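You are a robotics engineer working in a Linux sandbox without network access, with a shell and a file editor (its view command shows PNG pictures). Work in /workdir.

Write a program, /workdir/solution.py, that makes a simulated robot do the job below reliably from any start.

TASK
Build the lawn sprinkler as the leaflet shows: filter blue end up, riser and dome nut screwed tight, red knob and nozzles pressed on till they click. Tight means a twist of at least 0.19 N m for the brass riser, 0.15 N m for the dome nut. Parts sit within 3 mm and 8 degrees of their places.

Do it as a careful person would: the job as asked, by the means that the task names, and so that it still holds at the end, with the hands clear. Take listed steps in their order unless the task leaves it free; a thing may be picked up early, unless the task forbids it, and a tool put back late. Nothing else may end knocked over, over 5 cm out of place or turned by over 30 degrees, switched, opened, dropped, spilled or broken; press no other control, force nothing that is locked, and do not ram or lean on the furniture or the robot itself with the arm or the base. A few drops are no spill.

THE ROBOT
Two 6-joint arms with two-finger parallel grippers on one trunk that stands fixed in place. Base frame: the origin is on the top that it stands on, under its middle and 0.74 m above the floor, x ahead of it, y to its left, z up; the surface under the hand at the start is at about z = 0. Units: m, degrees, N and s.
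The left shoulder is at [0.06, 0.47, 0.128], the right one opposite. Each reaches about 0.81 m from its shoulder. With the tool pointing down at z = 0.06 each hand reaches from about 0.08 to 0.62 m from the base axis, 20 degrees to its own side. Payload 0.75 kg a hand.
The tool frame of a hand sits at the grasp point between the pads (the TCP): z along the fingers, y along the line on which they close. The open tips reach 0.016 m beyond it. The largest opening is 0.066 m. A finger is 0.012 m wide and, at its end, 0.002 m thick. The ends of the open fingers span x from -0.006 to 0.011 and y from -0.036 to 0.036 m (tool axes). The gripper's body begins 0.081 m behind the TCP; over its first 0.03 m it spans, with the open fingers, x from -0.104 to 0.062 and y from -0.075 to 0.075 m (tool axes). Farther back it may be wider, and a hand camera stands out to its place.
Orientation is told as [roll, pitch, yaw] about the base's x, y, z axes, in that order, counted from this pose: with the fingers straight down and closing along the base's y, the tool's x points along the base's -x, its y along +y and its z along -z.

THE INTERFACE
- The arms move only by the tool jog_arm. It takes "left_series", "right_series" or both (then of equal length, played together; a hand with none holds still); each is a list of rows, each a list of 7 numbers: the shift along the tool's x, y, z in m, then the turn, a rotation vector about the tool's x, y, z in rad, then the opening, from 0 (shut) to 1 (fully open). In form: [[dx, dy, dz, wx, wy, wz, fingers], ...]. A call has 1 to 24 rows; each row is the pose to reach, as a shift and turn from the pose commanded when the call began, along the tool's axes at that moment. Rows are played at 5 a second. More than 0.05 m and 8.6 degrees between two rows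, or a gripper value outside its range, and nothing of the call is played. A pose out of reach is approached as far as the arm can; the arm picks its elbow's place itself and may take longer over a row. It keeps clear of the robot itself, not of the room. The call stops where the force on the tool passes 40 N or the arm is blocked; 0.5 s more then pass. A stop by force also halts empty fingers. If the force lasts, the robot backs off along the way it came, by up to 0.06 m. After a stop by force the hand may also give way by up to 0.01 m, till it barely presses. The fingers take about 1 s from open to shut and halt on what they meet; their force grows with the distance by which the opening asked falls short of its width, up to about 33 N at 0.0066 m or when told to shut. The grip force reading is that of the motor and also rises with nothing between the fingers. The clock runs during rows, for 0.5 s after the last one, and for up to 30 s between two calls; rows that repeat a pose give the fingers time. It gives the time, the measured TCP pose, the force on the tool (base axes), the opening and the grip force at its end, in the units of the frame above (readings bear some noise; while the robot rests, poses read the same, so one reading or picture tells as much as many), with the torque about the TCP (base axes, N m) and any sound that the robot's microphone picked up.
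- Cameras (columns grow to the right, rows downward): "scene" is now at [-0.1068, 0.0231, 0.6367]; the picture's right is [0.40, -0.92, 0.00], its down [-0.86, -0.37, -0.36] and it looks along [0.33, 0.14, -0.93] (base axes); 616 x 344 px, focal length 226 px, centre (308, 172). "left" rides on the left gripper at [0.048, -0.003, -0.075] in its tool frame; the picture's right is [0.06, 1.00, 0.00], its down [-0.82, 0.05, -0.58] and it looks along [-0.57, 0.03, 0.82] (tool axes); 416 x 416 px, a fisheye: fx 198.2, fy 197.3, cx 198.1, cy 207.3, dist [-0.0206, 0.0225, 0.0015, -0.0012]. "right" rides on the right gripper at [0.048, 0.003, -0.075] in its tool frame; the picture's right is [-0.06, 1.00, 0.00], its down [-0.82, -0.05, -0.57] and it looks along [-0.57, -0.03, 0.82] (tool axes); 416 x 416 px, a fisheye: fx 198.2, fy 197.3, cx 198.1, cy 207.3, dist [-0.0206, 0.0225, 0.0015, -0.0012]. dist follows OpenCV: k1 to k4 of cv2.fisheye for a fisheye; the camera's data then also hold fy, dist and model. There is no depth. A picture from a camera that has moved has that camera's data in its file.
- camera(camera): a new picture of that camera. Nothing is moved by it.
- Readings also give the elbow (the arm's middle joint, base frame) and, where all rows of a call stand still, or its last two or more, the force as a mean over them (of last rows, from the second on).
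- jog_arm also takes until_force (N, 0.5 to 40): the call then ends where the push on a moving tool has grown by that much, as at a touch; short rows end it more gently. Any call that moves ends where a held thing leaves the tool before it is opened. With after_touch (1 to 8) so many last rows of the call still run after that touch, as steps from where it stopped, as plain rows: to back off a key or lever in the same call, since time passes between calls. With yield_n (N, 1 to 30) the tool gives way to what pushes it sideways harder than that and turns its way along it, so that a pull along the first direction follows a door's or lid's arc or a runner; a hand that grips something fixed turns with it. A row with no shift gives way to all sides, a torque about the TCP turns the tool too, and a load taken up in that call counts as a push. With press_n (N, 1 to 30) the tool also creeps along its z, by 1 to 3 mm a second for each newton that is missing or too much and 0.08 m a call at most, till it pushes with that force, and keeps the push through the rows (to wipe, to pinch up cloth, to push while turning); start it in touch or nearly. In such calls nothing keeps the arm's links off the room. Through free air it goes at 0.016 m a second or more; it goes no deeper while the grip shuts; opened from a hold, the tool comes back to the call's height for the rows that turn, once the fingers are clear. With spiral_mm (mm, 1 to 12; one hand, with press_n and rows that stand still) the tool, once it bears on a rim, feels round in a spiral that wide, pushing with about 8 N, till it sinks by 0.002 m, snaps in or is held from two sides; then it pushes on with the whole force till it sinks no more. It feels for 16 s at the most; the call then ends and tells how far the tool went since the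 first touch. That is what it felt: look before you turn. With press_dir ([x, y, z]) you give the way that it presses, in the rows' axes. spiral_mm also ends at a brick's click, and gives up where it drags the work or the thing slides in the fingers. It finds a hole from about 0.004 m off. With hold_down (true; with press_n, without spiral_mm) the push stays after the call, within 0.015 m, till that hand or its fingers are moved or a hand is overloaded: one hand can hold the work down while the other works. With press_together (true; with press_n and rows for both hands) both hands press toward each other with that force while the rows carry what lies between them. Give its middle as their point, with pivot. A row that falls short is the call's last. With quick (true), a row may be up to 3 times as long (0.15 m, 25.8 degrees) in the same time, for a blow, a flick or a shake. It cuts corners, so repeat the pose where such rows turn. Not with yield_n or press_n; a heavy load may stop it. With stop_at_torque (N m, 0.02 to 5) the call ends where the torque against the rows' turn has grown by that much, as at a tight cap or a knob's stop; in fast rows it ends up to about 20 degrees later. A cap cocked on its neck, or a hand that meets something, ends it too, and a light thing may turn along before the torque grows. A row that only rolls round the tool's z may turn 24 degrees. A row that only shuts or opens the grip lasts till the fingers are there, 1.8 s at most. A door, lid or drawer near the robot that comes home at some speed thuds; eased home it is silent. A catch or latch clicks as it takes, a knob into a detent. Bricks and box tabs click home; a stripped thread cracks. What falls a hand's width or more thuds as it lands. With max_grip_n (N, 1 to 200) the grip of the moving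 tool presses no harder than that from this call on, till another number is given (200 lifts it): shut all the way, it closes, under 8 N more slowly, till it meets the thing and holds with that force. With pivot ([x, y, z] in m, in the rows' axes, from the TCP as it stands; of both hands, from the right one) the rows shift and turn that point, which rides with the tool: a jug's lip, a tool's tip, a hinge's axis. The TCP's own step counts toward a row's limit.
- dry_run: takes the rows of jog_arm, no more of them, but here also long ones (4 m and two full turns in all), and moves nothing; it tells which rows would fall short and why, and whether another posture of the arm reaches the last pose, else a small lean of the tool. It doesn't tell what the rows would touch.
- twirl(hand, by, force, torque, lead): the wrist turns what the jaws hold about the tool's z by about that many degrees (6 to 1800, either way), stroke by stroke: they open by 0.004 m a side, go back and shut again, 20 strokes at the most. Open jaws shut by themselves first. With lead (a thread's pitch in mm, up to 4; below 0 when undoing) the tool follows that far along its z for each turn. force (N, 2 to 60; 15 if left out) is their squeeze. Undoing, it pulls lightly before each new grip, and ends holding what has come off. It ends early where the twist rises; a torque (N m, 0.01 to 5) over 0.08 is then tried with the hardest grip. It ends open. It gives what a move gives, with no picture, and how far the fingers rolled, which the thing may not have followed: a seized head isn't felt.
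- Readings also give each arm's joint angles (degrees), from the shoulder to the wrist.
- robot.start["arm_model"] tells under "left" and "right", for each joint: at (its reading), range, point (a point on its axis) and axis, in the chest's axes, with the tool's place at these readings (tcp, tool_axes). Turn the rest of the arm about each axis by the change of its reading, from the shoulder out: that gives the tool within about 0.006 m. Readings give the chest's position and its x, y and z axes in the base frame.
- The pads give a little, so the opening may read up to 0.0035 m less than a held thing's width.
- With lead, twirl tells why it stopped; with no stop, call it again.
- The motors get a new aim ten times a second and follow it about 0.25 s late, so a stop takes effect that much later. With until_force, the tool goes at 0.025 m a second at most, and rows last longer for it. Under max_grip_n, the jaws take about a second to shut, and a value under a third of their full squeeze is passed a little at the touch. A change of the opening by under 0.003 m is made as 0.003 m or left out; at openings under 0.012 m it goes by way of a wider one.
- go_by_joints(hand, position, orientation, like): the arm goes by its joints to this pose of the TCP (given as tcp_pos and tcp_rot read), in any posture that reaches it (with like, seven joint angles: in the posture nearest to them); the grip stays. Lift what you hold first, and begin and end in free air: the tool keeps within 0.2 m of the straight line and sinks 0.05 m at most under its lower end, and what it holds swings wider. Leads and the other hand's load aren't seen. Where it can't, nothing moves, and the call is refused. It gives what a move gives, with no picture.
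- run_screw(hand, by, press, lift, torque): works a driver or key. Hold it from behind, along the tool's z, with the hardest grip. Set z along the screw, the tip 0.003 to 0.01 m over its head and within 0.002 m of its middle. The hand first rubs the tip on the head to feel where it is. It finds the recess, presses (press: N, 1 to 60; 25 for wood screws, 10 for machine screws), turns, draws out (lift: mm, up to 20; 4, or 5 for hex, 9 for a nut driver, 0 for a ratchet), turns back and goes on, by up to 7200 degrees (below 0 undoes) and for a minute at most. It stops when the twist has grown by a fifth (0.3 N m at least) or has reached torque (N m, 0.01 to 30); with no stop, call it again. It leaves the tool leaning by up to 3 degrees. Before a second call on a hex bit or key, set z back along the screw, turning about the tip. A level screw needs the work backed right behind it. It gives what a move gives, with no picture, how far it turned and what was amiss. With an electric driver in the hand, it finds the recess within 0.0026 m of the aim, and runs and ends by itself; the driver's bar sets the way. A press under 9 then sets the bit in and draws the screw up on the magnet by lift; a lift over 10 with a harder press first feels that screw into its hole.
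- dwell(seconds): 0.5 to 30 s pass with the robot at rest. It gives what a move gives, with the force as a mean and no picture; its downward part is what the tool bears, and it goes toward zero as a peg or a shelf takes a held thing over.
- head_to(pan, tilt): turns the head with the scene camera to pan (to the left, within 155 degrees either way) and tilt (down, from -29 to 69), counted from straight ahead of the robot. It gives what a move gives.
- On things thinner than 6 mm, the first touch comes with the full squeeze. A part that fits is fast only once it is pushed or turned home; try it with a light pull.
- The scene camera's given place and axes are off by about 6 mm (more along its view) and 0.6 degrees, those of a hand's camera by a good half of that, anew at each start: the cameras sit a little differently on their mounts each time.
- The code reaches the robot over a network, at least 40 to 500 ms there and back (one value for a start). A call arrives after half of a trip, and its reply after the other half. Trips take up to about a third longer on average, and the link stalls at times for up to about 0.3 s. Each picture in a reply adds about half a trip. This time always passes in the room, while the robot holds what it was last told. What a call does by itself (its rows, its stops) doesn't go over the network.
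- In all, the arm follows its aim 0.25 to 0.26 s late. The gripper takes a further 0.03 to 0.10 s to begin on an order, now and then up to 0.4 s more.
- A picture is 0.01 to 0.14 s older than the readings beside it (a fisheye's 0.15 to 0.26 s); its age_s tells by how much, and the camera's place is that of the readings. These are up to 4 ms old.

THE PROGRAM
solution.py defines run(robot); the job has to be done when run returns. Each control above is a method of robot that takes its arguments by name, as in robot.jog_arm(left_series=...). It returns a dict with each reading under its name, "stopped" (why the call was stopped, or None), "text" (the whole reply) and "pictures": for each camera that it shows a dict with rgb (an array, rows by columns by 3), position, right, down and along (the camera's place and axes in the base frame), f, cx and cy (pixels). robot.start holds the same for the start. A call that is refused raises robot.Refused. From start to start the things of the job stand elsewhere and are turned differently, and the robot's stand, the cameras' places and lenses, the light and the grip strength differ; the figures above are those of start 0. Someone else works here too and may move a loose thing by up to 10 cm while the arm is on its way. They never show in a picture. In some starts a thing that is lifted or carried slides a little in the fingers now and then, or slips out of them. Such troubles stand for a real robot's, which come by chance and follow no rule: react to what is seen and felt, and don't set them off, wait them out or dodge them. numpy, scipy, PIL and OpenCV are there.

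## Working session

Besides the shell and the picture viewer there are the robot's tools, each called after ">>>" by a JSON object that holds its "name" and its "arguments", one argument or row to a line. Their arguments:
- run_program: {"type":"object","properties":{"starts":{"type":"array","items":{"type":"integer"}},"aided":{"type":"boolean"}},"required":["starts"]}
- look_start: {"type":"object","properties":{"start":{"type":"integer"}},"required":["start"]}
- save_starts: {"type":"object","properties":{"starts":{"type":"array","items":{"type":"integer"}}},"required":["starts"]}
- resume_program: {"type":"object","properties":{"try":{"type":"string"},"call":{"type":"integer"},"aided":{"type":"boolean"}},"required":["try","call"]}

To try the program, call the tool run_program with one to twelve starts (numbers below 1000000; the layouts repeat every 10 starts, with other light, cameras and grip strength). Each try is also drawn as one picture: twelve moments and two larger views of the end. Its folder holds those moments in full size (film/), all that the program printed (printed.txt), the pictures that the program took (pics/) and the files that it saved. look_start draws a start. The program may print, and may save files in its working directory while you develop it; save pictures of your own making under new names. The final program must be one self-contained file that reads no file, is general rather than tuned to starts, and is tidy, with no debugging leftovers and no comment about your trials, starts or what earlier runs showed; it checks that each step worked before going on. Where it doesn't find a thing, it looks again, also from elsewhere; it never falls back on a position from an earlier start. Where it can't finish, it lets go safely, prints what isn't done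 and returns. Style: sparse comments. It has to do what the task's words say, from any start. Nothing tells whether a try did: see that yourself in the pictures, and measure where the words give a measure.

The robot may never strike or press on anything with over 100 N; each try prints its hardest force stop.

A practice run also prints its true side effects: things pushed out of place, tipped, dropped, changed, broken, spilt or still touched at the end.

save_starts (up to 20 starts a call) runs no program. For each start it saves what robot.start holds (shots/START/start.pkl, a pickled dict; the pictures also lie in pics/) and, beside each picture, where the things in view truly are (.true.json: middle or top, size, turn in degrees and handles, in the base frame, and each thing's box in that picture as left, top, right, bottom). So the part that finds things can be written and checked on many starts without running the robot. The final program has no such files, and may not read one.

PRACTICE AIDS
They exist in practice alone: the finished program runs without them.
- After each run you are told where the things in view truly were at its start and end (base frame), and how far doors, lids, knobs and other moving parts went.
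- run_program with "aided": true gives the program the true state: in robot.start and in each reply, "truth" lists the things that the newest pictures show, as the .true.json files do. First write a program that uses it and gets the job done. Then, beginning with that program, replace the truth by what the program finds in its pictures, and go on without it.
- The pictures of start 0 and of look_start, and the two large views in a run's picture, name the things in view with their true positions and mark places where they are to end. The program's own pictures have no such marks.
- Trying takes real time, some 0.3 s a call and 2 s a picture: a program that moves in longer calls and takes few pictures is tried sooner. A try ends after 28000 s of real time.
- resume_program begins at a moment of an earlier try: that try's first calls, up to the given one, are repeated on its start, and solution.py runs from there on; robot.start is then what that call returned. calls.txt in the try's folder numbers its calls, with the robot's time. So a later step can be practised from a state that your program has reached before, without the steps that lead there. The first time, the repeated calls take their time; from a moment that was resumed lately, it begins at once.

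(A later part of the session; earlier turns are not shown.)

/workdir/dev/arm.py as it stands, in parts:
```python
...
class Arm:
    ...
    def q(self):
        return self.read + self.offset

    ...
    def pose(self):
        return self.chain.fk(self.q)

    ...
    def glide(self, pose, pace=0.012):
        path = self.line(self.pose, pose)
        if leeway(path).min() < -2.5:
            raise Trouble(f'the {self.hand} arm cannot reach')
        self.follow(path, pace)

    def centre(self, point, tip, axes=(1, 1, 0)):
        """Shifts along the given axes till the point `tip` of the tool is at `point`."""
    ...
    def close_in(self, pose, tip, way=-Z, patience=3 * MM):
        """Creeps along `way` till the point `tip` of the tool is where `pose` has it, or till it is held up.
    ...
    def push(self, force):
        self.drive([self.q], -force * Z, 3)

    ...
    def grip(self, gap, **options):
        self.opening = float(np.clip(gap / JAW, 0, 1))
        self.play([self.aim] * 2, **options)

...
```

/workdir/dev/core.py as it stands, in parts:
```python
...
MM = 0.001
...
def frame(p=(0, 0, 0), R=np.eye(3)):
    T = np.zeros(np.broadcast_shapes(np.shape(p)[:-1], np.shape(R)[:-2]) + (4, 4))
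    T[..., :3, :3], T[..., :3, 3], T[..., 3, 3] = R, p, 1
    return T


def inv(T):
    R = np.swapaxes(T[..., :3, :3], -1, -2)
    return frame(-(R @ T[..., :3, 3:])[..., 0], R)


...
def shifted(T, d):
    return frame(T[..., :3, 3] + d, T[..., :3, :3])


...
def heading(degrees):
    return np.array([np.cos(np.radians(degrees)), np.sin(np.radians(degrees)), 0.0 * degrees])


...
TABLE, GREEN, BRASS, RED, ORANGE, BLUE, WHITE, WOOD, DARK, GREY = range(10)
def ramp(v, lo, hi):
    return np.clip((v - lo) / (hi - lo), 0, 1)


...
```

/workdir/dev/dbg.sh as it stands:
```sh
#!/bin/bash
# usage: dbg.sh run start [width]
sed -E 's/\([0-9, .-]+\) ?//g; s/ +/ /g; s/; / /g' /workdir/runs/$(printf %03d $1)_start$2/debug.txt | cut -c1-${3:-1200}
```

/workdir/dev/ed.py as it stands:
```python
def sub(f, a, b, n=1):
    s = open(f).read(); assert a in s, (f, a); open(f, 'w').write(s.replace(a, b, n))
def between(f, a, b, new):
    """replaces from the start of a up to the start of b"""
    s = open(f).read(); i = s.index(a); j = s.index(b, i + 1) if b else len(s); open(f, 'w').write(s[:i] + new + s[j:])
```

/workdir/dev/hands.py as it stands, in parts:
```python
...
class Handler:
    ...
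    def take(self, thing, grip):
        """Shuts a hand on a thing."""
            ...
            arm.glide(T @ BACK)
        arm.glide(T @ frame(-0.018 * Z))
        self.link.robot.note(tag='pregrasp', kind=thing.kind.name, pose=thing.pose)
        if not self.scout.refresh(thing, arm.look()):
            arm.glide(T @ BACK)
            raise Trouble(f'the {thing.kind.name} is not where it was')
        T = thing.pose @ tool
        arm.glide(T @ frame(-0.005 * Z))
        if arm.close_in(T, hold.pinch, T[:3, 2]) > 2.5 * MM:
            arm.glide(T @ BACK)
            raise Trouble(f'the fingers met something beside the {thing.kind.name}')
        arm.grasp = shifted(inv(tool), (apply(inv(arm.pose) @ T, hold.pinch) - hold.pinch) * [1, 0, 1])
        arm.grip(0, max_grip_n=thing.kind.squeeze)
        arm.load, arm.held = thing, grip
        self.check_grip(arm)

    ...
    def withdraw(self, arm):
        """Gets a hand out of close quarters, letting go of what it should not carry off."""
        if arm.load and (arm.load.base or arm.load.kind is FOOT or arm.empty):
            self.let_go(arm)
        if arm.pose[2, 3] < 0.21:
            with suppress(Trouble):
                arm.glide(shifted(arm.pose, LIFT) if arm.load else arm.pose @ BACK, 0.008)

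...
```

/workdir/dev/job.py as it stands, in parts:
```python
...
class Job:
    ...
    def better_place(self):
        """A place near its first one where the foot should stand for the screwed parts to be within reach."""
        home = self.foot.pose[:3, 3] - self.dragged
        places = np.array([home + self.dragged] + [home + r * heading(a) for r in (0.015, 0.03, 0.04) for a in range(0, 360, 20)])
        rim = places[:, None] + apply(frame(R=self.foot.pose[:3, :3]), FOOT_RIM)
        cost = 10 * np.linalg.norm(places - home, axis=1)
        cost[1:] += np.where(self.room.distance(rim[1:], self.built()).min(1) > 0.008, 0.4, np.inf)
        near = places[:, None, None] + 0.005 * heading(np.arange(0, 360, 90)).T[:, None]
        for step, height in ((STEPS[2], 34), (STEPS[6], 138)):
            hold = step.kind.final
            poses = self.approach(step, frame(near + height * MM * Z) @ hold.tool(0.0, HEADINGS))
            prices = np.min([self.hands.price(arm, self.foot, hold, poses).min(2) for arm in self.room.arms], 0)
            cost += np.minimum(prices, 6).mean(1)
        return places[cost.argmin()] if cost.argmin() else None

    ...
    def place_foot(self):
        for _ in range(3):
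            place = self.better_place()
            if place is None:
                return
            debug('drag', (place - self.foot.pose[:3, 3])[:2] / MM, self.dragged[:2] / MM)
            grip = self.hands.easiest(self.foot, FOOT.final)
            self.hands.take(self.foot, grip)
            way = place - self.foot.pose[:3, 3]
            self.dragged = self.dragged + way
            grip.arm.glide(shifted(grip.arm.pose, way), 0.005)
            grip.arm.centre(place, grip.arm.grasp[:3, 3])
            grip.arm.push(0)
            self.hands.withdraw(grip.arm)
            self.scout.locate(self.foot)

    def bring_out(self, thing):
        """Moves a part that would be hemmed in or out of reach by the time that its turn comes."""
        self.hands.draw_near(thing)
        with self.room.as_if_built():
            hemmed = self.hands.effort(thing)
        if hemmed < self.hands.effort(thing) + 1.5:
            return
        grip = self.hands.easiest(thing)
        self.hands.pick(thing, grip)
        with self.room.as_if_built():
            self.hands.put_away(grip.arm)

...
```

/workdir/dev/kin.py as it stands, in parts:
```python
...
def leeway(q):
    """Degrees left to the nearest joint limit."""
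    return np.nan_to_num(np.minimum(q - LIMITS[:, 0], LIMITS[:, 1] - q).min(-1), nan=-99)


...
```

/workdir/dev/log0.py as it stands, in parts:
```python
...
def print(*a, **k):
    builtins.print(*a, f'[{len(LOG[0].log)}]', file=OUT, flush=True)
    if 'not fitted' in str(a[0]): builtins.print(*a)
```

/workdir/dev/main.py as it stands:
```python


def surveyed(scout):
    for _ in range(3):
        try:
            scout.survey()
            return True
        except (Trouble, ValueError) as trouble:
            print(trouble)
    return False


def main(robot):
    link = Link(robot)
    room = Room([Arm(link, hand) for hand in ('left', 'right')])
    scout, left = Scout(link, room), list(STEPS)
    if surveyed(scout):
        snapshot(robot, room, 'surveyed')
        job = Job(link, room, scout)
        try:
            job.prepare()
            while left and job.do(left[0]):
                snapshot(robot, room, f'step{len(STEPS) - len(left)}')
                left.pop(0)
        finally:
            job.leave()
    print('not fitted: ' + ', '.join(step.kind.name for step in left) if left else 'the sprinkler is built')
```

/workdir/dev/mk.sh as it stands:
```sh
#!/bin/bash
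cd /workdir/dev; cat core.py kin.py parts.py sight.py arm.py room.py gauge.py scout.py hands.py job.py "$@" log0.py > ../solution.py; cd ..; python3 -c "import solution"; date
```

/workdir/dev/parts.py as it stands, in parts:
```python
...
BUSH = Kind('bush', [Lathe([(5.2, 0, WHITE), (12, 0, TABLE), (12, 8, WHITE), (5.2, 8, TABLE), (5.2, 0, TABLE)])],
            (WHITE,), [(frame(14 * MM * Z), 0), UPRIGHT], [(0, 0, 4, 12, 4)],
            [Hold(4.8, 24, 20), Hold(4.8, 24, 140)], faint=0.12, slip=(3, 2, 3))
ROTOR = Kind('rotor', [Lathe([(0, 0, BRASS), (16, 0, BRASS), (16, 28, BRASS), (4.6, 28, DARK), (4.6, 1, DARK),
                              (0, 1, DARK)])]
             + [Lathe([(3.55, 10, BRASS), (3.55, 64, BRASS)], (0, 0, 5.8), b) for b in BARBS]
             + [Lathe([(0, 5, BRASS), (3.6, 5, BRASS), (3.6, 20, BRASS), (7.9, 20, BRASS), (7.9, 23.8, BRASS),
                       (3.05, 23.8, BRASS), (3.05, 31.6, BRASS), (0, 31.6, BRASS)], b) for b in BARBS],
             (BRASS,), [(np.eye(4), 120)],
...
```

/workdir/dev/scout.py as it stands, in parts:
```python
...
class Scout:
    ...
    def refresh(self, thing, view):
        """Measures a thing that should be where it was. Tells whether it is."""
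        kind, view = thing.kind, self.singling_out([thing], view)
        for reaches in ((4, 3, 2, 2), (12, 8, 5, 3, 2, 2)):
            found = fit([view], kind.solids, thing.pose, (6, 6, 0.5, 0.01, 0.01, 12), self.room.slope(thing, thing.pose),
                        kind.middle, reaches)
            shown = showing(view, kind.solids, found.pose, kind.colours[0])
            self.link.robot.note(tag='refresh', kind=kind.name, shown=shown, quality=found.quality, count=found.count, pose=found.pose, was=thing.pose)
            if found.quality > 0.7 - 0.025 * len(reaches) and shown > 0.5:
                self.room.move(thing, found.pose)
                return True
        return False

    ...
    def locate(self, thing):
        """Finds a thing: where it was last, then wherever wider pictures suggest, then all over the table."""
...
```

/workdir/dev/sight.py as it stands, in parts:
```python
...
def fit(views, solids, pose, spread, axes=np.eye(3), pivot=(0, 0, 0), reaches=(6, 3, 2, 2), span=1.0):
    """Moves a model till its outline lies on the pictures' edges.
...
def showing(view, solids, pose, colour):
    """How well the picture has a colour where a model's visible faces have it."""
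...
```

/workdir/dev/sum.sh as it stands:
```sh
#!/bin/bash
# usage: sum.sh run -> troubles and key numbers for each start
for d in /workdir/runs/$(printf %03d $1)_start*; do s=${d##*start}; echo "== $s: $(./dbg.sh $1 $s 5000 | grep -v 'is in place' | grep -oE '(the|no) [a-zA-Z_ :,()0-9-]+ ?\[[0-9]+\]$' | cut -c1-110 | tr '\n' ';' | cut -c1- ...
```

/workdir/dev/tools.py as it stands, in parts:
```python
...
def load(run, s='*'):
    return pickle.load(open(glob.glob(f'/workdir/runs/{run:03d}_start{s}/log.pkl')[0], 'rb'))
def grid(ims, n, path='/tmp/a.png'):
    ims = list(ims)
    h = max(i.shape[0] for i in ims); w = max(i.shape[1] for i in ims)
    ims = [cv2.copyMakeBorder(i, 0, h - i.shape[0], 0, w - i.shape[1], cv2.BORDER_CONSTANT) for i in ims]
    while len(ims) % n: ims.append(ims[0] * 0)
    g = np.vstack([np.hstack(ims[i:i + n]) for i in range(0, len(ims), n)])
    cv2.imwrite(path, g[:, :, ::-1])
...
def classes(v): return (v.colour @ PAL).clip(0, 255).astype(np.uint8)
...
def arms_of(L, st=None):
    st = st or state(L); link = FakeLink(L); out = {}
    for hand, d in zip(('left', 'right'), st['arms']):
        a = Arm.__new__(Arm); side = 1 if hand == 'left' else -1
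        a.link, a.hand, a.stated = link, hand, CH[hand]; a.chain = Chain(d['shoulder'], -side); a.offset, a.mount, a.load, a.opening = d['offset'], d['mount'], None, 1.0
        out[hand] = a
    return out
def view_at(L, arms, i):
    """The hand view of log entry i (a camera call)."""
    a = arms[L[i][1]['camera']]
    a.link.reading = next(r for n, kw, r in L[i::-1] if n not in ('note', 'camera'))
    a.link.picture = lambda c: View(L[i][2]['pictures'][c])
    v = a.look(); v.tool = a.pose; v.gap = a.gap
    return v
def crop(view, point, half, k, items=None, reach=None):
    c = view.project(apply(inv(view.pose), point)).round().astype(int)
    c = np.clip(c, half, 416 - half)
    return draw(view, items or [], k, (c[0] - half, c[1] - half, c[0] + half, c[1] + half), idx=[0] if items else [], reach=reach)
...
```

```bash
cd /workdir/dev; ./sum.sh 42; ls ../runs/042_start33; cat ../runs/042_start33/printed.txt | tail -5; ./dbg.sh 42 33 420
```

```text
== 25: the dome nut is not where it was [1099];the sprinkler is built [1928];
== 31: the sprinkler is built [1866];
== 32: the right arm was held up: stopped in row 16 (right hand): the held thing left the tool the commanded pose is ;the sprinkler is built [2093];
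== 33: the left arm was held up: stopped in row 1 (left hand): the held thing left the tool the commanded pose is now;the bush is not where it was [1072];the bush is not where it was [1101];the bush is not where it was [1131];the bush is not where it was [1163];the dome nut is not where it was [1290];the left arm was held up: stopped in row 8 (left hand): the held thing left the tool the commanded pose is now;the left arm cannot reach [1416];the left arm cannot reach [1495];the sprinkler is built [2271];
== 34: the fingers met something beside the nozzle [1588];the sprinkler is built [1971];
== 37: the rotor is not where it was [1139];the sprinkler is built [2106];
== 39: the sprinkler is built [1946];
== 46: the rotor is not where it was [933];the sprinkler is built [1839];
calls.txt
debug.txt
film
film.png
log.pkl
pics
printed.txt
solution.py
left [ 0. 0.18 -0.14 -0.3 1.32 2.07] 1.34 [474.17 65.81] 45.8 right [-0.01 0.32 -0.4 1.43 0.56 1.05] 0.74 [473.85 69.51] 46.4 drag [-30.64 25.71] [0. 0.] take foot l 10 0.5 the left arm was held up: stopped in row 1 (left hand): the held thing left the tool the commanded pose is now the measured one [266]
take red knob r 0 0.6 set [31. -0.] up take red knob l -5 0.8 gate [-0.3 0. ] left [-0.1 0.2 -0. ] 9 36.2 0 13 36.0 0 17 35.1 1  the red knob is in place [390]
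take filter r -10 0.4 set [35. -0.] up take filter l 0 0.6 gate [ 0.3 -0. ] left [ 0.3 -0.3 0.3]  rise -0.7 0.86 the filter is in place [523]
take riser r -45 2.1 set [31. -0.] up take riser l 0 0.6 gate [-0.4 0.3] left [ 0.6 -0.4 19.6] felt [0.4 1.1 5.2] r 289 2.9 r 299 2.7 r 299 1.6 -40:0.39  rise 0.5 0.59 the riser is in place [728]
take bush r 25 0.9 set [38. -4.] up take bush l -10 1.1 gate [-0.6 0.1] left [ 0.6 -0.7 1.1]  rise 0.0 0.5 the bush is in place [923]
take rotor l -17 1.6 gate [-0.2 -0.5] left [-0.3 -0.1 0.1]  rise -0.4 0.79 the rotor is in place [1030]
take bush r 25 0.9 set [38. -4.] up take bush l -10 1.1 the bush is not where it was [1072]
take bush l -10 1.2 the bush is not where it was [1101]
take bush l -10 1.2 the bush is not where it was [1131]
take bush l -5 2.1 the bush is not where it was [1163]
take bush l 17 1.4 gate [-0.5 0.3] left [ 0.4 -0. 0.5]  rise 0.4 0.43 the bush is in place [1284]
take dome nut r 0 1.1 the dome nut is not where it was [1290]
take dome nut r 0 1.0 set [31. -4.] up take dome nut l 0 1.0 the left arm was held up: stopped in row 8 (left hand): the held thing left the tool the commanded pose is now the measured one [1362]
take dome nut l 0 1.2 the left arm cannot reach [1416]
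set [31. 21.] up take dome nut l 0 0.8 the left arm cannot reach [1495]
set [31. 21.] up take dome nut l 0 0.8 gate [ 0.2 -0.4] left [-0.4 0.9 5.8] felt [-1.1 0.2 2.2] r 249 0.1 r 299 7.2 r 299 4.8 r 299 3.0 r 304 3.6 r 299 0.4 r 299 -5.5 10:0.25 9:0.24 9:0.21 8:0.22 7:0.25 5:0.27 5:0.29 3:0.06 1:0.31  rise -0.9 0.83 the dome nut is in place [1745]
spin [10 10 9 8 7 7 2 7 7 7 8 9] take nozzle l -90 0.6 set [27. 27.]  take nozzle l -45 2.0 set [28. 28.] up take nozzle l 0 0.6 gate [-0. -0.1] left [ 0.3 -0.5 4.1] 0.0,-0.2 0.0,-0.3 0.1,-0.3 0.7,-0.3 1.2,-0.2 2.3,0.1 3.8,-0.1 4.1,0.3 4.2,0.5 9 126.8 0 13 125.8 0 17 120.9 1  the nozzle is in place [1916]
spin [8 8 8 8 8 8 4 8 7 7 8 8] take nozzle l 55 2.4 set [31. 17.] up take nozzle l -17 0.8 gate [-0.5 -0.2] left [-0.4 0.1 4.4] 0.6,-0.1 2.6,0.7 2.7,0.8 3.1,0.8 3.9,1.1 5.4,1.2 5.5,1.3 5.5,0.9 9 127.3 0 13 124.6 0 17 120.6 1  the nozzle is in place [2072]
spin [9 8 8 7 7 7 3 8 9 9 9 9] take nozzle l -110 2.0 set [27. 28.]  take nozzle l 45 1.9 set [28. 28.] up take nozzle l -10 0.7 gate [ 0.2 -0.3] left [ 0.7 -0.5 4.8] -0.1,-0.0 -0.1,0.0 -0.0,-0.1 -0.0,0.0 0.0,0.0 0.0,0.0 0.1,0.0 0.1,0.0 0.1,0.0 0.3,0.1 0.3,0.1 0.4,0.1 0.4,0.2 0.8,0.2 0.8,0.2 0.9,0.3 1.0,0.3 2.8,-0.0 2.8,-0.1 2.8,-0.0 9 128.6 0 13 125.7 0 17 121.5 1  the nozzle is in place [2267]
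the sprinkler is built [2271]
```

```bash
cd /workdir/dev; cat > notes2.py <<'E'
"""usage: notes2.py run start first last [kind] -> vision notes"""
from tools import *
import sys
def tr(r,name):
    T=r.get('truth')
    if not T: return ''
    T=T if isinstance(T,list) else T['things']
    return [(np.round(np.array(t['centre'])*1000).astype(int).tolist(),int(t['yaw']),t['tilt']) for t in T if name in t['name']]
L=load(int(sys.argv[1]),sys.argv[2]); name=sys.argv[5] if len(sys.argv)>5 else '@'
for i in range(int(sys.argv[3]),int(sys.argv[4])):
    n,kw,r=L[i]
    if n=='camera': print(i,kw['camera'],tr(r,name))
    elif n=='note' and kw['tag'] in('spot','refresh','mark','foot','inhand') and (name=='@' or name in kw.get('kind','')):
        print('  ',kw['tag'],kw.get('kind',''),*[f'{k}={np.round(kw[k],2)}' for k in('score','shown','quality','count') if k in kw],(kw['pose'][:3,3]*1000).round(1) if 'pose' in kw else '', (kw['was'][:3,3]*1000).round(1) if 'was' in kw else '')
    elif n!='note' and r['stopped']: print(i,n,r['stopped'])
E
export PYTHONPATH=$PYTHONPATH:.; python3 notes2.py 42 33 1060 1200 bush
```

```text
1069 left [([451, 86, 98], -171, 0), ([383, -36, 4], 158, 0)]
   refresh bush shown=0.13 quality=0.6 count=78 [381.9 -33.6   0.5] [381.2 -38.2   0. ]
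   refresh bush shown=0.13 quality=0.61 count=78 [381.9 -33.6   0.5] [381.2 -38.2   0. ]
1074 left [([451, 86, 98], -171, 0), ([383, -36, 4], 158, 0)]
1079 left [([451, 86, 98], -171, 0), ([383, -36, 4], 158, 0)]
1084 right [([451, 86, 98], -171, 0), ([383, -36, 4], 158, 0)]
   spot bush score=0.67 quality=0.99 count=55 [380.8 -34.1   0.2] 
   spot bush score=0.59 quality=0.83 count=58 [376.3 -40.8  13. ] 
   spot bush score=0.15 quality=0.33 count=55 [393.  -45.9  -0. ] 
   spot bush score=0.11 quality=0.24 count=55 [374.7  -5.6  14. ] 
1090 right [([451, 86, 98], -171, 0), ([383, -36, 4], 158, 0)]
   spot bush score=0.71 quality=0.98 count=110 [381.  -33.6  -0.6] 
   spot bush score=0.41 quality=0.49 count=115 [373.9 -31.   12.8] 
   spot bush score=0.18 quality=0.13 count=105 [386.4   0.2  -0.2] 
   spot bush score=0.11 quality=0.13 count=110 [382.9  -2.   13.8] 
1098 left [([451, 86, 98], -171, 0), ([383, -36, 4], 158, 0)]
   refresh bush shown=0.2 quality=0.72 count=78 [382.2 -33.6   0. ] [381.  -33.6  -0.6]
   refresh bush shown=0.2 quality=0.72 count=78 [382.2 -33.5   0. ] [381.  -33.6  -0.6]
1103 left [([451, 86, 98], -171, 0), ([383, -36, 4], 158, 0)]
1109 left [([451, 86, 98], -171, 0), ([383, -36, 4], 158, 0)]
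1114 right [([451, 86, 98], -171, 0), ([383, -36, 4], 158, 0)]
   spot bush score=0.62 quality=0.99 count=56 [380.8 -34.2   0.6] 
   spot bush score=0.58 quality=0.9 count=60 [379.9 -41.5  13. ] 
   spot bush score=0.18 quality=0.21 count=50 [378.    8.    0.2] 
   spot bush score=0.13 quality=0.24 count=56 [379.9  -6.5  14. ] 
1120 right [([451, 86, 98], -171, 0), ([383, -36, 4], 158, 0)]
   spot bush score=0.63 quality=0.99 count=110 [380.7 -33.6  -0.2] 
   spot bush score=0.35 quality=0.48 count=116 [370.5 -32.8  13.4] 
   spot bush score=0.18 quality=0.18 count=107 [379.    6.5   0.2] 
   spot bush score=0.14 quality=0.22 count=112 [377.5  -4.   13.9] 
1128 left [([383, -36, 4], 158, 0)]
   refresh bush shown=0.09 quality=0.59 count=77 [381.9 -33.4   0.1] [380.7 -33.6  -0.2]
   refresh bush shown=0.09 quality=0.59 count=77 [381.9 -33.4   0.1] [380.7 -33.6  -0.2]
1136 right [([451, 86, 98], -171, 0), ([383, -36, 4], 158, 0)]
1141 left [([451, 86, 98], -171, 0), ([383, -36, 4], 158, 0)]
1147 right [([451, 86, 98], -171, 0), ([383, -36, 4], 158, 0)]
   spot bush score=0.67 quality=0.99 count=56 [379.8 -33.6   0.2] 
   spot bush score=0.61 quality=0.82 count=60 [372.2 -36.2  13. ] 
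   spot bush score=0.14 quality=0.27 count=60 [363.2 -22.3  14. ] 
   spot bush score=0.14 quality=0.33 count=39 [387.3 -18.5   0. ] 
1153 right [([451, 86, 98], -171, 0), ([383, -36, 4], 158, 0)]
   spot bush score=0.71 quality=0.97 count=116 [381.2 -33.2  -1.5] 
   spot bush score=0.34 quality=0.42 count=125 [380.5 -42.9  12.7] 
   spot bush score=0.18 quality=0.29 count=85 [386.9 -18.1  -0.1] 
1160 left [([451, 86, 98], -171, 0), ([383, -36, 4], 158, 0)]
   refresh bush shown=0.46 quality=0.95 count=78 [382.  -34.   -0.6] [381.2 -33.2  -1.5]
   refresh bush shown=0.46 quality=0.95 count=78 [382.  -34.   -0.6] [381.2 -33.2  -1.5]
1165 left [([451, 86, 98], -171, 0), ([383, -36, 4], 158, 0)]
1169 left [([451, 86, 98], -171, 0), ([383, -36, 4], 158, 0)]
1174 right [([451, 86, 98], -171, 0), ([383, -36, 4], 158, 0)]
   spot bush score=0.75 quality=1.0 count=62 [381.2 -34.2   0.3] 
   spot bush score=0.67 quality=0.66 count=67 [379.2 -41.7  12.9] 
   spot bush score=0.17 quality=0.22 count=56 [384.    0.9   0. ] 
   spot bush score=0.13 quality=0.21 count=61 [380.7  -7.7  14.1] 
1180 right [([451, 86, 98], -171, 0), ([383, -36, 4], 158, 0)]
   spot bush score=0.75 quality=0.99 count=121 [381.2 -33.5  -1. ] 
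   spot bush score=0.36 quality=0.41 count=131 [370.1 -32.8  13.2] 
   spot bush score=0.17 quality=0.16 count=116 [378.8   5.8   0.2] 
   spot bush score=0.14 quality=0.21 count=123 [374.1  -1.5  14.1] 
1188 left [([451, 86, 98], -171, 0), ([383, -36, 4], 158, 0)]
   refresh bush shown=0.83 quality=1.0 count=75 [381.1 -33.   -0.2] [381.2 -33.5  -1. ]
1192 left [([383, -36, 4], 158, 0)]
   refresh bush shown=0.84 quality=1.0 count=90 [380.8 -32.8  -0.1] [381.1 -33.   -0.2]
```

```bash
cd /workdir/dev; cat > t1.py <<'E'
from tools import *
L=load(42,33); arms=arms_of(L)
ims=[];cl=[]
T=frame([0.3815,-0.0335,0])
for i in (1069,1128,1160,1188):
    v=view_at(L,arms,i)
    ims.append(crop(v,T[:3,3],40,3,[(BUSH.solids,inv(v.pose)@T)],2))
    w=copy(v); w.rgb=classes(v); cl.append(crop(w,T[:3,3],40,3))
grid(ims+cl,4)
E
export PYTHONPATH=$PYTHONPATH:.; python3 t1.py; grep -n "class View" -A75 core.py
```

```text
94:class View:
95-    """One picture: its lens, its stated pose and a score for each colour."""
96-
97-    def __init__(self, pic):
98-        self.pose = frame(pic['position'], Rot.from_matrix(np.column_stack(
99-            [pic['right'], pic['down'], pic['along']])).as_matrix())
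100-        self.f = np.array([pic['f'], pic.get('fy', pic['f'])], float)
101-        self.c = np.array([pic['cx'], pic['cy']], float) - 0.5
102-        self.dist = np.array(pic['dist'], float) if pic.get('model') == 'fisheye' else None
103-        self.rgb = np.asarray(pic['rgb'], np.float32)
104-        self.size = np.array(self.rgb.shape[1::-1])
105-        self.colour = self._scores(cv2.GaussianBlur(self.rgb, (0, 0), 0.6))
106-        self.free = np.ones(self.rgb.shape[:2], np.float32)
107-        self.clutter = []
108-
109-    def hide(self, solids, pose, but=None):
110-        """Leaves out of any search what these solids cover, but for their faces of one colour."""
111-        px = np.stack(np.meshgrid(*[np.arange(n // 2) * 2 + 0.5 for n in self.size]), -1)
112-        depth, colour, _ = cast([(solids, inv(self.pose) @ pose)], self.rays(px).reshape(-1, 3))
113-        hit = np.isfinite(depth) & (colour != but)
114-        cover = cv2.dilate(hit.reshape(px.shape[:2]).astype(np.float32), np.ones((3, 3)))
115-        self.free *= 1 - cv2.resize(cover, tuple(self.size))
116-
117-    @staticmethod
118-    def _scores(rgb):
119-        r, g, b = np.moveaxis(0.65 * np.log((rgb + 8) / (285 - rgb)), 2, 0)
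120-        top = rgb.max(2)
121-        sample = np.stack([r - g, g - b], -1)[(rgb.min(2) > 55) & (top < 245)][::5]
122-        neutral = np.array([0.09, 0.19])
123-        for reach in (0.25, 0.18, 0.1, 0.1):
124-            near = np.linalg.norm(sample - neutral, axis=1) < reach
125-            if near.sum() > 50:
126-                neutral = np.median(sample[near], axis=0)
127-        rg, gb = r - g - neutral[0], g - b - neutral[1]
128-        hue, sat = np.degrees(np.arctan2(gb, rg)), np.hypot(rg, gb)
129-        s = np.zeros(rgb.shape[:2] + (10,), np.float32)
130-        s[..., GREEN] = ramp(-rg, 0.08, 0.3) * ramp(gb, -0.2, -0.05)
131-        s[..., BLUE] = ramp(-gb, 0.18, 0.45) * ramp(-rg, 0.02, 0.2)
132-        s[..., BRASS] = ramp(gb, 0.17, 0.55) * ramp(hue, 46, 58) * ramp(-hue, -108, -96)
133-        s[..., RED] = ramp(rg, 0.25, 0.7) * ramp(-hue, -15, -6) * ramp(hue, -50, -30)
134-        s[..., ORANGE] = ramp(rg, 0.18, 0.55) * ramp(hue, 4, 13) * ramp(-hue, -52, -40)
135-        s[..., WOOD] = ramp(sat, 0.07, 0.18) * ramp(-sat, -0.7, -0.45) * ramp(hue, 15, 30) * ramp(-hue, -80, -62)
136-        plain = ramp(-sat, -0.36, -0.16)
137-        lit = top[(top > 60) & (sat < 0.2)]
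138-        level = top / (np.median(lit) if len(lit) else 150)
139-        s[..., DARK] = ramp(-level, -0.55, -0.35) * ramp(-sat, -0.55, -0.3)
140-        s[..., WHITE] = plain * np.maximum(0.5 + 1.5 * np.log(level + 0.01), 0)
141-        s[..., TABLE] = plain * (1 - s[..., DARK])
142-        # The filter's mesh is as plain as the table, and shows only by being lighter, darker or bluer than it.
143-        odd = np.log((rgb + 8) / (cv2.medianBlur(rgb.astype(np.uint8), 41) + 8.0))
144-        s[..., GREY] = np.maximum(ramp(np.abs(odd.mean(2) + 0.06), 0.14, 0.36), ramp(odd[..., 2] - odd[..., 0], 0.05, 0.2))
145-        return s
146-
147-    def project(self, P):
148-        """Pixels of points given in the camera's own frame."""
149-        P = np.asarray(P, float)
150-        if self.dist is None:
151-            return P[..., :2] / np.maximum(P[..., 2:], 1e-6) * self.f + self.c
152-        r = np.maximum(np.hypot(P[..., 0], P[..., 1]), 1e-12)
153-        return P[..., :2] * (self._bend(np.arctan2(r, P[..., 2])) / r)[..., None] * self.f + self.c
154-
155-    def _bend(self, t):
156-        k, u = self.dist, t * t
157-        return t * (1 + u * (k[0] + u * (k[1] + u * (k[2] + u * k[3]))))
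158-
159-    def rays(self, px):
160-        q = (np.asarray(px, float) - self.c) / self.f
161-        if self.dist is None:
162-            return unit(np.concatenate([q, np.ones_like(q[..., :1])], -1))
163-        r = np.maximum(np.linalg.norm(q, axis=-1), 1e-12)
164-        t = np.minimum(r, 1.6)
165-        for _ in range(5):
166-            t = t * np.minimum(r, 1.6) / self._bend(t)
167-        return np.concatenate([q * (np.sin(t) / r)[..., None], np.cos(t)[..., None]], -1)
168-
169-    def inside(self, px, margin=3):
```

View /tmp/a.png

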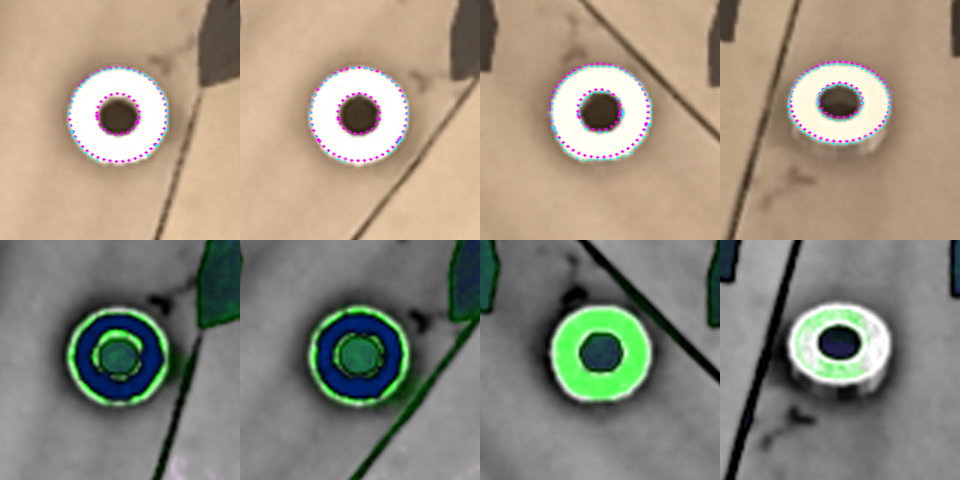

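```bash
cd /workdir/dev; cat > t2.py <<'E'
from tools import *
import sys
out=[]
for s in (25,31,32,33,34,37,39,46):
    L=load(42,s); arms=arms_of(L); row=[]
    for i,(n,kw,r) in enumerate(L):
        if n=='note' and kw['tag'] in('refresh','mark') and 'bush' in kw.get('kind','') and kw.get('kind')!='bush' or (n=='note' and kw['tag']=='refresh' and kw['kind']=='bush'):
            j=max(k for k in range(i) if L[k][0]=='camera')
            if row and row[-1][0]==j: continue
            v=view_at(L,arms,j)
            f=fit([v],BUSH.solids,kw['pose'],(2,2,.5,.01,.01,1),reaches=(3,2,2))
            row.append((j,f.quality,showing(v,BUSH.solids,f.pose,WHITE)))
    print(s,' '.join(f'{q:.2f}/{w:.2f}' for j,q,w in row))
E
export PYTHONPATH=$PYTHONPATH:.; python3 t2.py
python3 - <<'E'
from ed import *
sub('core.py', """        s[..., WHITE] = plain * np.maximum(0.5 + 1.5 * np.log(level + 0.01), 0)
""", """        bleach = np.clip(-(rg * neutral[0] + gb * neutral[1]) / (neutral @ neutral + 1e-6), 0, 1)
        pale = ramp(-np.hypot(rg + bleach * neutral[0], gb + bleach * neutral[1]), -0.36, -0.16)
        s[..., WHITE] = pale * np.maximum(0.5 + 1.5 * np.log(level + 0.01), 0)
""")
E
python3 t2.py
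```

```text
25 1.00/0.98 0.98/0.98 0.64/0.51 0.99/0.97 0.99/0.98 0.84/0.68
31 1.00/1.11 0.99/1.07 0.74/0.76 1.00/1.04 0.99/0.94 0.97/1.04 0.98/0.98 0.84/0.80
32 1.00/1.05 0.98/0.99 0.99/1.10 0.98/1.03 0.65/0.58 1.00/1.02 1.00/1.00 0.99/1.08 0.98/0.97 0.85/0.70
33 0.98/1.05 0.99/0.90 1.00/0.83 0.99/0.87 0.59/0.57 0.97/0.98 0.99/0.84 0.63/0.13 0.72/0.20 0.54/0.09 0.96/0.46 1.00/0.83 1.00/0.84 0.49/0.52
34 0.99/1.09 0.92/1.00 0.99/1.04 0.96/0.85 0.39/0.62 0.93/1.12 0.87/1.08 1.00/1.10 0.99/0.98 0.78/0.80
37 0.99/0.90 0.97/0.82 0.61/0.62 0.99/0.93 0.98/0.81 0.84/0.85
39 0.99/1.02 0.99/0.92 0.97/1.02 0.96/1.09 0.70/0.81 0.99/1.07 0.99/1.00 0.97/1.06 0.96/1.08 0.70/0.82
46 0.99/0.87 0.98/0.88 0.57/0.57 1.00/0.91 0.99/0.88 0.83/0.75
25 1.00/0.98 0.98/0.98 0.64/0.51 0.99/0.98 0.99/0.98 0.84/0.68
31 1.00/1.11 0.99/1.07 0.74/0.76 1.00/1.04 0.99/0.94 0.97/1.04 0.98/0.98 0.84/0.80
32 1.00/1.05 0.98/0.99 0.99/1.10 0.98/1.03 0.65/0.58 1.00/1.02 1.00/1.00 0.99/1.08 0.98/0.97 0.85/0.70
33 0.98/1.05 0.99/0.90 1.00/0.83 0.99/0.87 0.59/0.57 0.97/0.98 0.99/0.84 0.99/0.79 0.99/0.83 0.99/0.74 0.96/0.79 1.00/0.83 1.00/0.84 0.49/0.52
34 0.99/1.09 0.92/1.00 0.99/1.04 0.96/0.85 0.39/0.62 0.93/1.12 0.87/1.08 1.00/1.10 0.99/0.98 0.78/0.80
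37 0.99/0.90 0.97/0.82 0.61/0.62 0.99/0.93 0.98/0.81 0.84/0.85
39 0.99/1.02 0.99/0.96 0.97/1.02 0.96/1.09 0.70/0.81 0.99/1.07 0.99/1.01 0.97/1.06 0.97/1.08 0.70/0.82
46 0.99/0.93 0.98/0.88 0.57/0.57 1.00/0.94 0.99/0.88 0.83/0.75
```

```bash
cd /workdir/dev; cat > t1.py <<'E'
from tools import *
L=load(42,33); arms=arms_of(L); a=arms['left']
for i in list(range(1404,1417))+list(range(1486,1496)):
    n,kw,r=L[i]
    if n=='note': print(i,kw['tag'],kw.get('miss',0)*1000 if 'miss' in kw else '')
    elif n=='camera': print(i,n)
    else:
        a.link.reading=r; print(i,n,len(kw.get('left_series',[])),a.q.round(1),leeway(a.q).round(1),(a.pose[:3,3]*1000).round(1))
E
export PYTHONPATH=$PYTHONPATH:.; python3 t1.py; sed -n 1,81p kin.py | grep -n -A8 "LIMITS\|def leeway" | head -60; grep -oh "rise [-0-9.inf]*; *[0-9.]*\|rise [-0-9.inf]* [0-9.]*" ../runs/04[12]*/debug.txt | awk '{print $NF}' | sort -n | head -12 | tr '\n' ' '
```

```text
1404 jog_arm 2 [64.  54.2 42.2 -0.  83.6 54.1] 10.0 [312.2 -48.1  21.4]
1405 creep [ 0.27  0.61 -3.03]
1406 jog_arm 2 [64.  54.3 42.7 -0.  83.3 54.1] 10.0 [311.8 -47.   18.6]
1407 creep [ 0.68 -0.5  -0.24]
1408 jog_arm 2 [64.  54.2 42.7 -0.  83.3 54.1] 10.0 [312.  -46.9  18.4]
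1409 jog_arm 8 [64.  53.5 37.3 -0.  89.6 54.1] 10.0 [312.1 -47.1  54.7]
1410 jog_arm 21 [ 42.7  37.3  43.4  -0.   99.5 143. ] 19.4 [445.4 114.2 179.1]
1411 camera
1412 inhand 
1413 foot 
1414 foot 
1415 mark 
1416 jog_arm 8 [ 42.7  40.8  30.1  -0.  109.3 143. ] 6.1 [445.1 114.6 214.5]
1486 creep [ 0.29 -0.03  0.79]
1487 jog_arm 2 [  46.7   13.9  115.2    0.1   51.3 -122.9] 27.3 [307.5 206.5  15.9]
1488 jog_arm 8 [  46.7   10.1  112.7    0.    57.8 -122.4] 27.3 [307.8 206.7  50.5]
1489 jog_arm 13 [  46.6   40.7   37.7   -0.1  101.7 -113.2] 13.7 [427.2  81.6 177.3]
1490 camera
1491 inhand 
1492 foot 
1493 foot 
1494 mark 
1495 jog_arm 24 [-15.6 -16.5  70.2   0.  100.2 -14.8] 18.8 [350.8 551.4 430.5]
5:LIMITS = np.array([[-62, 74], [-98, 66], [24, 168], [-124, 124], [16, 119], [-166, 166]], float)
6-LINKS = np.array([[0, 0, 0], [0, 0, 0], [0.05955, 0, 0.3], [0, 0, 0.2], [0, 0, 0.1], [0, 0, 0.105]])
7-TOOL = 0.0948
8-
9-
10-def about(axis, degrees):
11-    a = np.radians(degrees)
12-    i, j, k = {'x': (1, 2, 0), 'y': (2, 0, 1), 'z': (0, 1, 2)}[axis]
13-    R = np.zeros(np.shape(a) + (3, 3))
--
65:def leeway(q):
66-    """Degrees left to the nearest joint limit."""
67:    return np.nan_to_num(np.minimum(q - LIMITS[:, 0], LIMITS[:, 1] - q).min(-1), nan=-99)
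68-
69-
70-def read_pose(reading, hand):
71-    return frame(reading[hand + '_tcp_pos'],
72-                 Rot.from_euler('xyz', reading[hand + '_tcp_rot'], degrees=True).as_matrix() @ DOWN)
73-
74-
75-def read_joints(reading, hand):
0.3 0.43 0.48 0.49 0.5 0.56 0.56 0.59 0.61 0.66 0.68 0.7 
```

```bash
cd /workdir/dev; cat > t1.py <<'E'
from tools import *
L=load(42,33); arms=arms_of(L); a=arms['left']
for i in (1412,1413,1414,1415,1491,1492,1493,1494):
    kw=L[i][1]
    print(i,kw['tag'],kw.get('kind'),np.round(kw['quality'],2),[(k,(kw[k][:3,3]*1000).round(1),kw[k][:3,2].round(3)) for k in ('pose','was','wide','near') if k in kw])
E
export PYTHONPATH=$PYTHONPATH:.; python3 t1.py; sed -n 38,64p kin.py
```

```text
1412 inhand dome nut [0.77 0.78] [('was', array([-0.8, -0. , 19.7]), array([ 0.,  0., -1.])), ('wide', array([-2.1,  0.1, 20.6]), array([ 0.01, -0.  , -1.  ])), ('near', array([-1.3,  0. , 19.6]), array([ 0.01, -0.  , -1.  ]))]
1413 foot None 0.86 [('pose', array([449.4,  88.8,   1.1]), array([0., 0., 1.])), ('was', array([449.4,  89.6,   0.5]), array([0., 0., 1.]))]
1414 foot rotor 0.96 [('pose', array([449.6,  88.4, 101.6]), array([ 0., -0.,  1.])), ('was', array([449.4,  88.8, 102. ]), array([0., 0., 1.]))]
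1415 mark dome nut 0.85 [('pose', array([450.4,  88. , 147.3]), array([ 0.  , -0.01,  1.  ])), ('was', array([449.4,  88.8, 147. ]), array([0., 0., 1.]))]
1491 inhand dome nut [0.72 0.7 ] [('was', array([ 0.3,  0. , 18.7]), array([ 0.,  0., -1.])), ('wide', array([-3.1,  0.1, 21.6]), array([-0.01, -0.  , -1.  ])), ('near', array([-1.5,  0.1, 19.7]), array([-0.02,  0.  , -1.  ]))]
1492 foot None 0.88 [('pose', array([450.3,  89.2,   0.7]), array([ 0., -0.,  1.])), ('was', array([450. ,  89. ,   0.5]), array([-0., -0.,  1.]))]
1493 foot rotor 0.89 [('pose', array([450.1,  88.2, 102. ]), array([ 0.01, -0.  ,  1.  ])), ('was', array([450.3,  89.2, 102. ]), array([0., 0., 1.]))]
1494 mark dome nut 0.97 [('pose', array([451.2,  88.3, 147.2]), array([ 0.  , -0.01,  1.  ])), ('was', array([450.3,  89.2, 147. ]), array([0., 0., 1.]))]
        return np.array(points), np.array(axes), frame(points[5] + R[5][:, 2] * TOOL, R[5])

    def fk(self, q):
        points, R = self.links(q)
        return frame(points[5] + R[5][..., 2] * TOOL, R[5])

    def jacobian(self, q, point=None):
        points, axes, T = self.joints(q)
        return np.vstack([np.cross(axes, (T[:3, 3] if point is None else point) - points).T, axes.T])

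    def ik(self, T):
        """Joint angles for one pose or for many; not a number where it is out of reach."""
        w = T[..., :3, 3] - T[..., :3, 2] * (TOOL + LINKS[5, 2]) - self.shoulder
        upper, fore = np.linalg.norm(LINKS[2]), LINKS[3, 2] + LINKS[4, 2]
        kink = np.arctan2(LINKS[2, 0], LINKS[2, 2])
        c = ((w * w).sum(-1) - upper ** 2 - fore ** 2) / (2 * upper * fore)
        bend, swing = np.arccos(np.clip(c, -1, 1)), np.arctan2(w[..., 1], w[..., 0])
        lift = (np.arctan2(np.hypot(w[..., 0], w[..., 1]), w[..., 2])
                - np.arctan2(fore * np.sin(bend), upper + fore * c) - kink)
        forearm = about('z', np.degrees(swing)) @ about('y', np.degrees(lift + bend + kink))
        W = np.swapaxes(forearm, -1, -2) @ T[..., :3, :3]
        q = np.stack([swing * self.sense, lift, bend + kink, np.arctan2(W[..., 1, 2], W[..., 0, 2]) * self.sense,
                      np.arccos(np.clip(W[..., 2, 2], -1, 1)),
                      np.arctan2(W[..., 2, 1], -W[..., 2, 0]) * self.sense], -1)
        return np.where(np.abs(c)[..., None] < 1, np.degrees(q), np.nan)
```

```bash
cd /workdir/dev; python3 - <<'E'
from ed import *
between('job.py', "            self.hands.take(self.foot, grip)\n            way =", "    def bring_out", """            self.hands.take(self.foot, grip)
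            start = self.foot.pose[:3, 3]
            try:
                grip.arm.glide(shifted(grip.arm.pose, place - start), 0.005)
                grip.arm.centre(place, grip.arm.grasp[:3, 3])
                grip.arm.push(0)
            finally:
                self.hands.withdraw(grip.arm)
                self.scout.locate(self.foot)
                self.dragged = self.dragged + self.foot.pose[:3, 3] - start

""")
sub('job.py', """        places = np.array([home + self.dragged] + [home + r * heading(a) for r in (0.015, 0.03, 0.04) for a in range(0, 360, 20)])
""", """        ways = np.array([self.dragged] + [r * heading(a) for r in (0.015, 0.03, 0.04, 0.07, 0.1) for a in range(0, 360, 20)])
        places, far = home + ways, np.linalg.norm(ways, axis=1)
""")
sub('job.py', "        cost = 10 * np.linalg.norm(places - home, axis=1)\n", "        cost = 10 * far + 10 * (far > 0.047)\n")
sub('job.py', "            cost += np.minimum(prices, 6).mean(1)\n", "            cost += np.minimum(prices, 6).mean(1) + 20 * (np.isinf(prices).sum(1) > 2)\n")
E
export PYTHONPATH=$PYTHONPATH:.; python3 jumps.py 42; python3 notes2.py 42 37 1125 1140 rotor; python3 notes2.py 42 46 920 934 rotor;  python3 notes2.py 42 25 1085 1100 nut; python3 notes2.py 42 33 1280 1291 nut; python3 notes2.py 42 34 1570 1590 nozzle; ./dbg.sh 42 34 | grep -B1 -A1 "met some" | cut -c1-200
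```

```text
042_start25 [(246, 384, 'spray nozzle', np.float64(0.384), 'hand was', np.float64(0.39)), (247, 387, 'spray nozzle', np.float64(0.061), 'hand was', np.float64(0.21)), (247, 387, 'spray nozzle', np.float64(0.16), 'hand was', np.float64(0.17)), (250, 390, 'spray nozzle', np.float64(0.061), 'hand was', np.float64(0.2))]
042_start31 []
042_start32 []
042_start33 [(1286, 1536, 'dome nut', np.float64(0.073), 'hand was', np.float64(0.05))]
042_start34 [(108, 237, 'sprinkler rotor', np.float64(0.051), 'hand was', np.float64(0.12))]
042_start37 []
042_start39 [(320, 463, 'spray nozzle', np.float64(0.056), 'hand was', np.float64(0.08)), (321, 466, 'spray nozzle', np.float64(0.028), 'hand was', np.float64(0.07)), (561, 670, 'brass riser', np.float64(0.035), 'hand was', np.float64(0.05)), (562, 674, 'brass riser', np.float64(0.226), 'hand was', np.float64(0.05))]
042_start46 [(248, 374, 'spray nozzle', np.float64(0.2), 'hand was', np.float64(0.21)), (249, 375, 'spray nozzle', np.float64(0.2), 'hand was', np.float64(0.21)), (252, 377, 'spray nozzle', np.float64(0.198), 'hand was', np.float64(0.21)), (253, 378, 'spray nozzle', np.float64(0.197), 'hand was', np.float64(0.21))]
1136 left [([68, 188, 16], 74, 0)]
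   refresh rotor shown=0.46 quality=0.63 count=394 [ 87.8 180.8   0.7] [ 87.8 180.8   0. ]
   refresh rotor shown=0.46 quality=0.63 count=394 [ 87.8 180.8   0.7] [ 87.8 180.8   0. ]
930 right [([67, -224, 16], 146, 0)]
   refresh rotor shown=0.11 quality=0.02 count=385 [  42.4 -157.5   -0.5] [  42.  -158.4   -0.5]
   refresh rotor shown=0.3 quality=0.08 count=379 [  40.8 -149.7   -0.6] [  42.  -158.4   -0.5]
1096 right [([565, -63, 12], 158, 0)]
   refresh dome nut shown=0.0 quality=0.0 count=53 [ 600.6 -136.3    0.3] [ 600.6 -136.3    0.3]
   refresh dome nut shown=0.0 quality=0.0 count=53 [ 600.6 -136.3    0.3] [ 600.6 -136.3    0.3]
1287 right [([500, -212, 12], 91, 0)]
   refresh dome nut shown=0.0 quality=0.0 count=42 [ 524.8 -279.3   -2.9] [ 524.8 -279.3   -2.9]
   refresh dome nut shown=0.0 quality=0.0 count=42 [ 524.8 -279.3   -2.9] [ 524.8 -279.3   -2.9]
1572 left [([383, 21, 137], 54, 4), ([658, 294, 8], -145, 90), ([663, 211, 8], 27, 90)]
   refresh nozzle shown=0.97 quality=0.96 count=73 [648.4 291.2   7.5] [648.2 291.3   7.2]
spin [8 8 8 8 8 7 3 7 7 7 8 8] take nozzle r 55 1.7 set [31. -4.] up take nozzle l -5 0.8 gate [0.3 0.2] left [ 0.5 -0.3 5.3] 0.0,-0.0 0.1,-0.0 0.1,0.5 0.2,0.4 0.6,0.4 0.5,0.4 0.5,0.4 0.6,0.4 1.1,0.3 
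spin [9 8 8 7 7 7 3 7 8 8 8 8] take nozzle l -110 1.3 the fingers met something beside the nozzle [1588]
spin [9 8 8 7 7 7 3 7 8 8 8 8] take nozzle l -110 1.2 set [48. 30.]  take nozzle l -45 2.0 set [45. 31.] up take nozzle l -5 0.6 gate [-0.2 0.2] left [ 0.2 -0.2 4.8] 0.0,-0.1 0.1,0.1 0.1,0.0 0.2,0.3 0
```

```bash
cd /workdir/dev; cat > t1.py <<'E'
from tools import *
L=load(42,37); arms=arms_of(L)
ims=[]
v=view_at(L,arms,1136); T=L[1137][1]['pose']
ims.append(crop(v,T[:3,3],120,2,[(ROTOR.solids,inv(v.pose)@T)],2))
w=copy(v); w.rgb=classes(v); ims.append(crop(w,T[:3,3],120,2))
grid(ims,2)
L=load(42,34)
for i in range(1573,1589):
    n,kw,r=L[i]
    if n=='note' and kw['tag']=='creep': print(i,kw['miss']*1000,round(kw['strain']*1000,1))
    elif n=='jog_arm': print(i,r['left_wrist_force'],r['left_joint angles'])
E
export PYTHONPATH=$PYTHONPATH:.; python3 t1.py
```

```text
1574 [-6.0, 3.6, 1.0] [22.6, 53.8, 0.0, 44.4, -17.7, 70.3, -117.2]
1575 [3.9, -1.4, -0.3] [22.6, 53.8, 0.0, 44.5, -17.7, 70.2, -117.1]
1576 [ 0.71  1.65 -5.67] 0.3
1577 [2.2, -1.7, 0.2] [22.5, 53.8, 0.0, 44.5, -17.7, 70.2, -117.1]
1578 [ 0.69  0.56 -5.47] 1.1
1579 [4.3, -1.8, 0.1] [22.5, 53.8, 0.0, 45.0, -17.7, 69.7, -117.1]
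1580 [ 1.    0.67 -2.87] 0.0
1581 [-1.0, 0.1, 0.5] [22.5, 53.8, 0.0, 45.0, -17.7, 69.7, -117.1]
1582 [ 0.73  0.45 -2.77] 1.0
1583 [0.7, -0.4, 1.2] [22.4, 53.8, 0.0, 45.0, -17.7, 69.6, -117.1]
1584 [ 0.49 -0.03 -2.86] 2.1
1585 [-0.1, -0.1, 1.2] [22.4, 53.8, 0.0, 45.0, -17.7, 69.3, -117.1]
1586 [-0.38  0.39 -2.77] 3.1
1587 [-0.9, 0.6, -1.7] [23.8, 50.0, 0.0, 43.9, -17.7, 75.0, -117.1]
1588 [0.4, -0.2, -2.1] [25.2, 47.0, 0.0, 41.5, -17.6, 80.8, -117.5]
```

View /tmp/a.png

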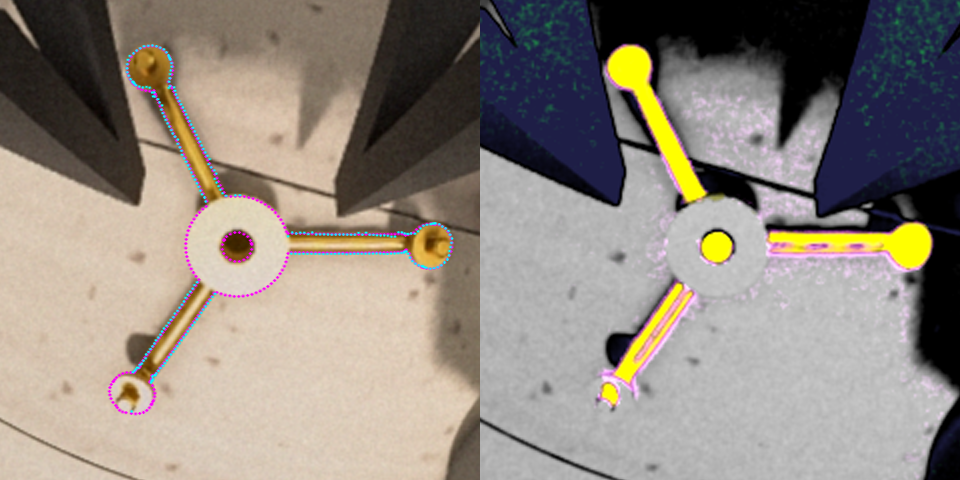

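```bash
cd /workdir/dev; python3 - <<'E'
from ed import *
sub('scout.py', "len(reaches) and shown > 0.5:", "len(reaches) and shown > 0.35:")
sub('hands.py', "if arm.close_in(T, hold.pinch, T[:3, 2]) > 2.5 * MM:", "if arm.close_in(T, hold.pinch, T[:3, 2], 4.5 * MM) > 2.5 * MM:")
E
./mk.sh main.py; cat > jumps.py <<'E'
"""Lists moves of loose things that happened while no hand held anything."""
from tools import *
import sys
for d in sorted(glob.glob(f'/workdir/runs/{int(sys.argv[1]):03d}_start*')):
    if not glob.glob(d + '/log.pkl'): continue
    L = pickle.load(open(d + '/log.pkl', 'rb')); out = []
    for i, (n, kw, r) in enumerate(L):
        if n not in ('note', 'camera') and r.get('stopped') and 'left the tool' in r['stopped']: out.append(f'slip@{i}')
    print(d[-8:], out)
E
```

```text
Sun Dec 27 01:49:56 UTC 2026
```

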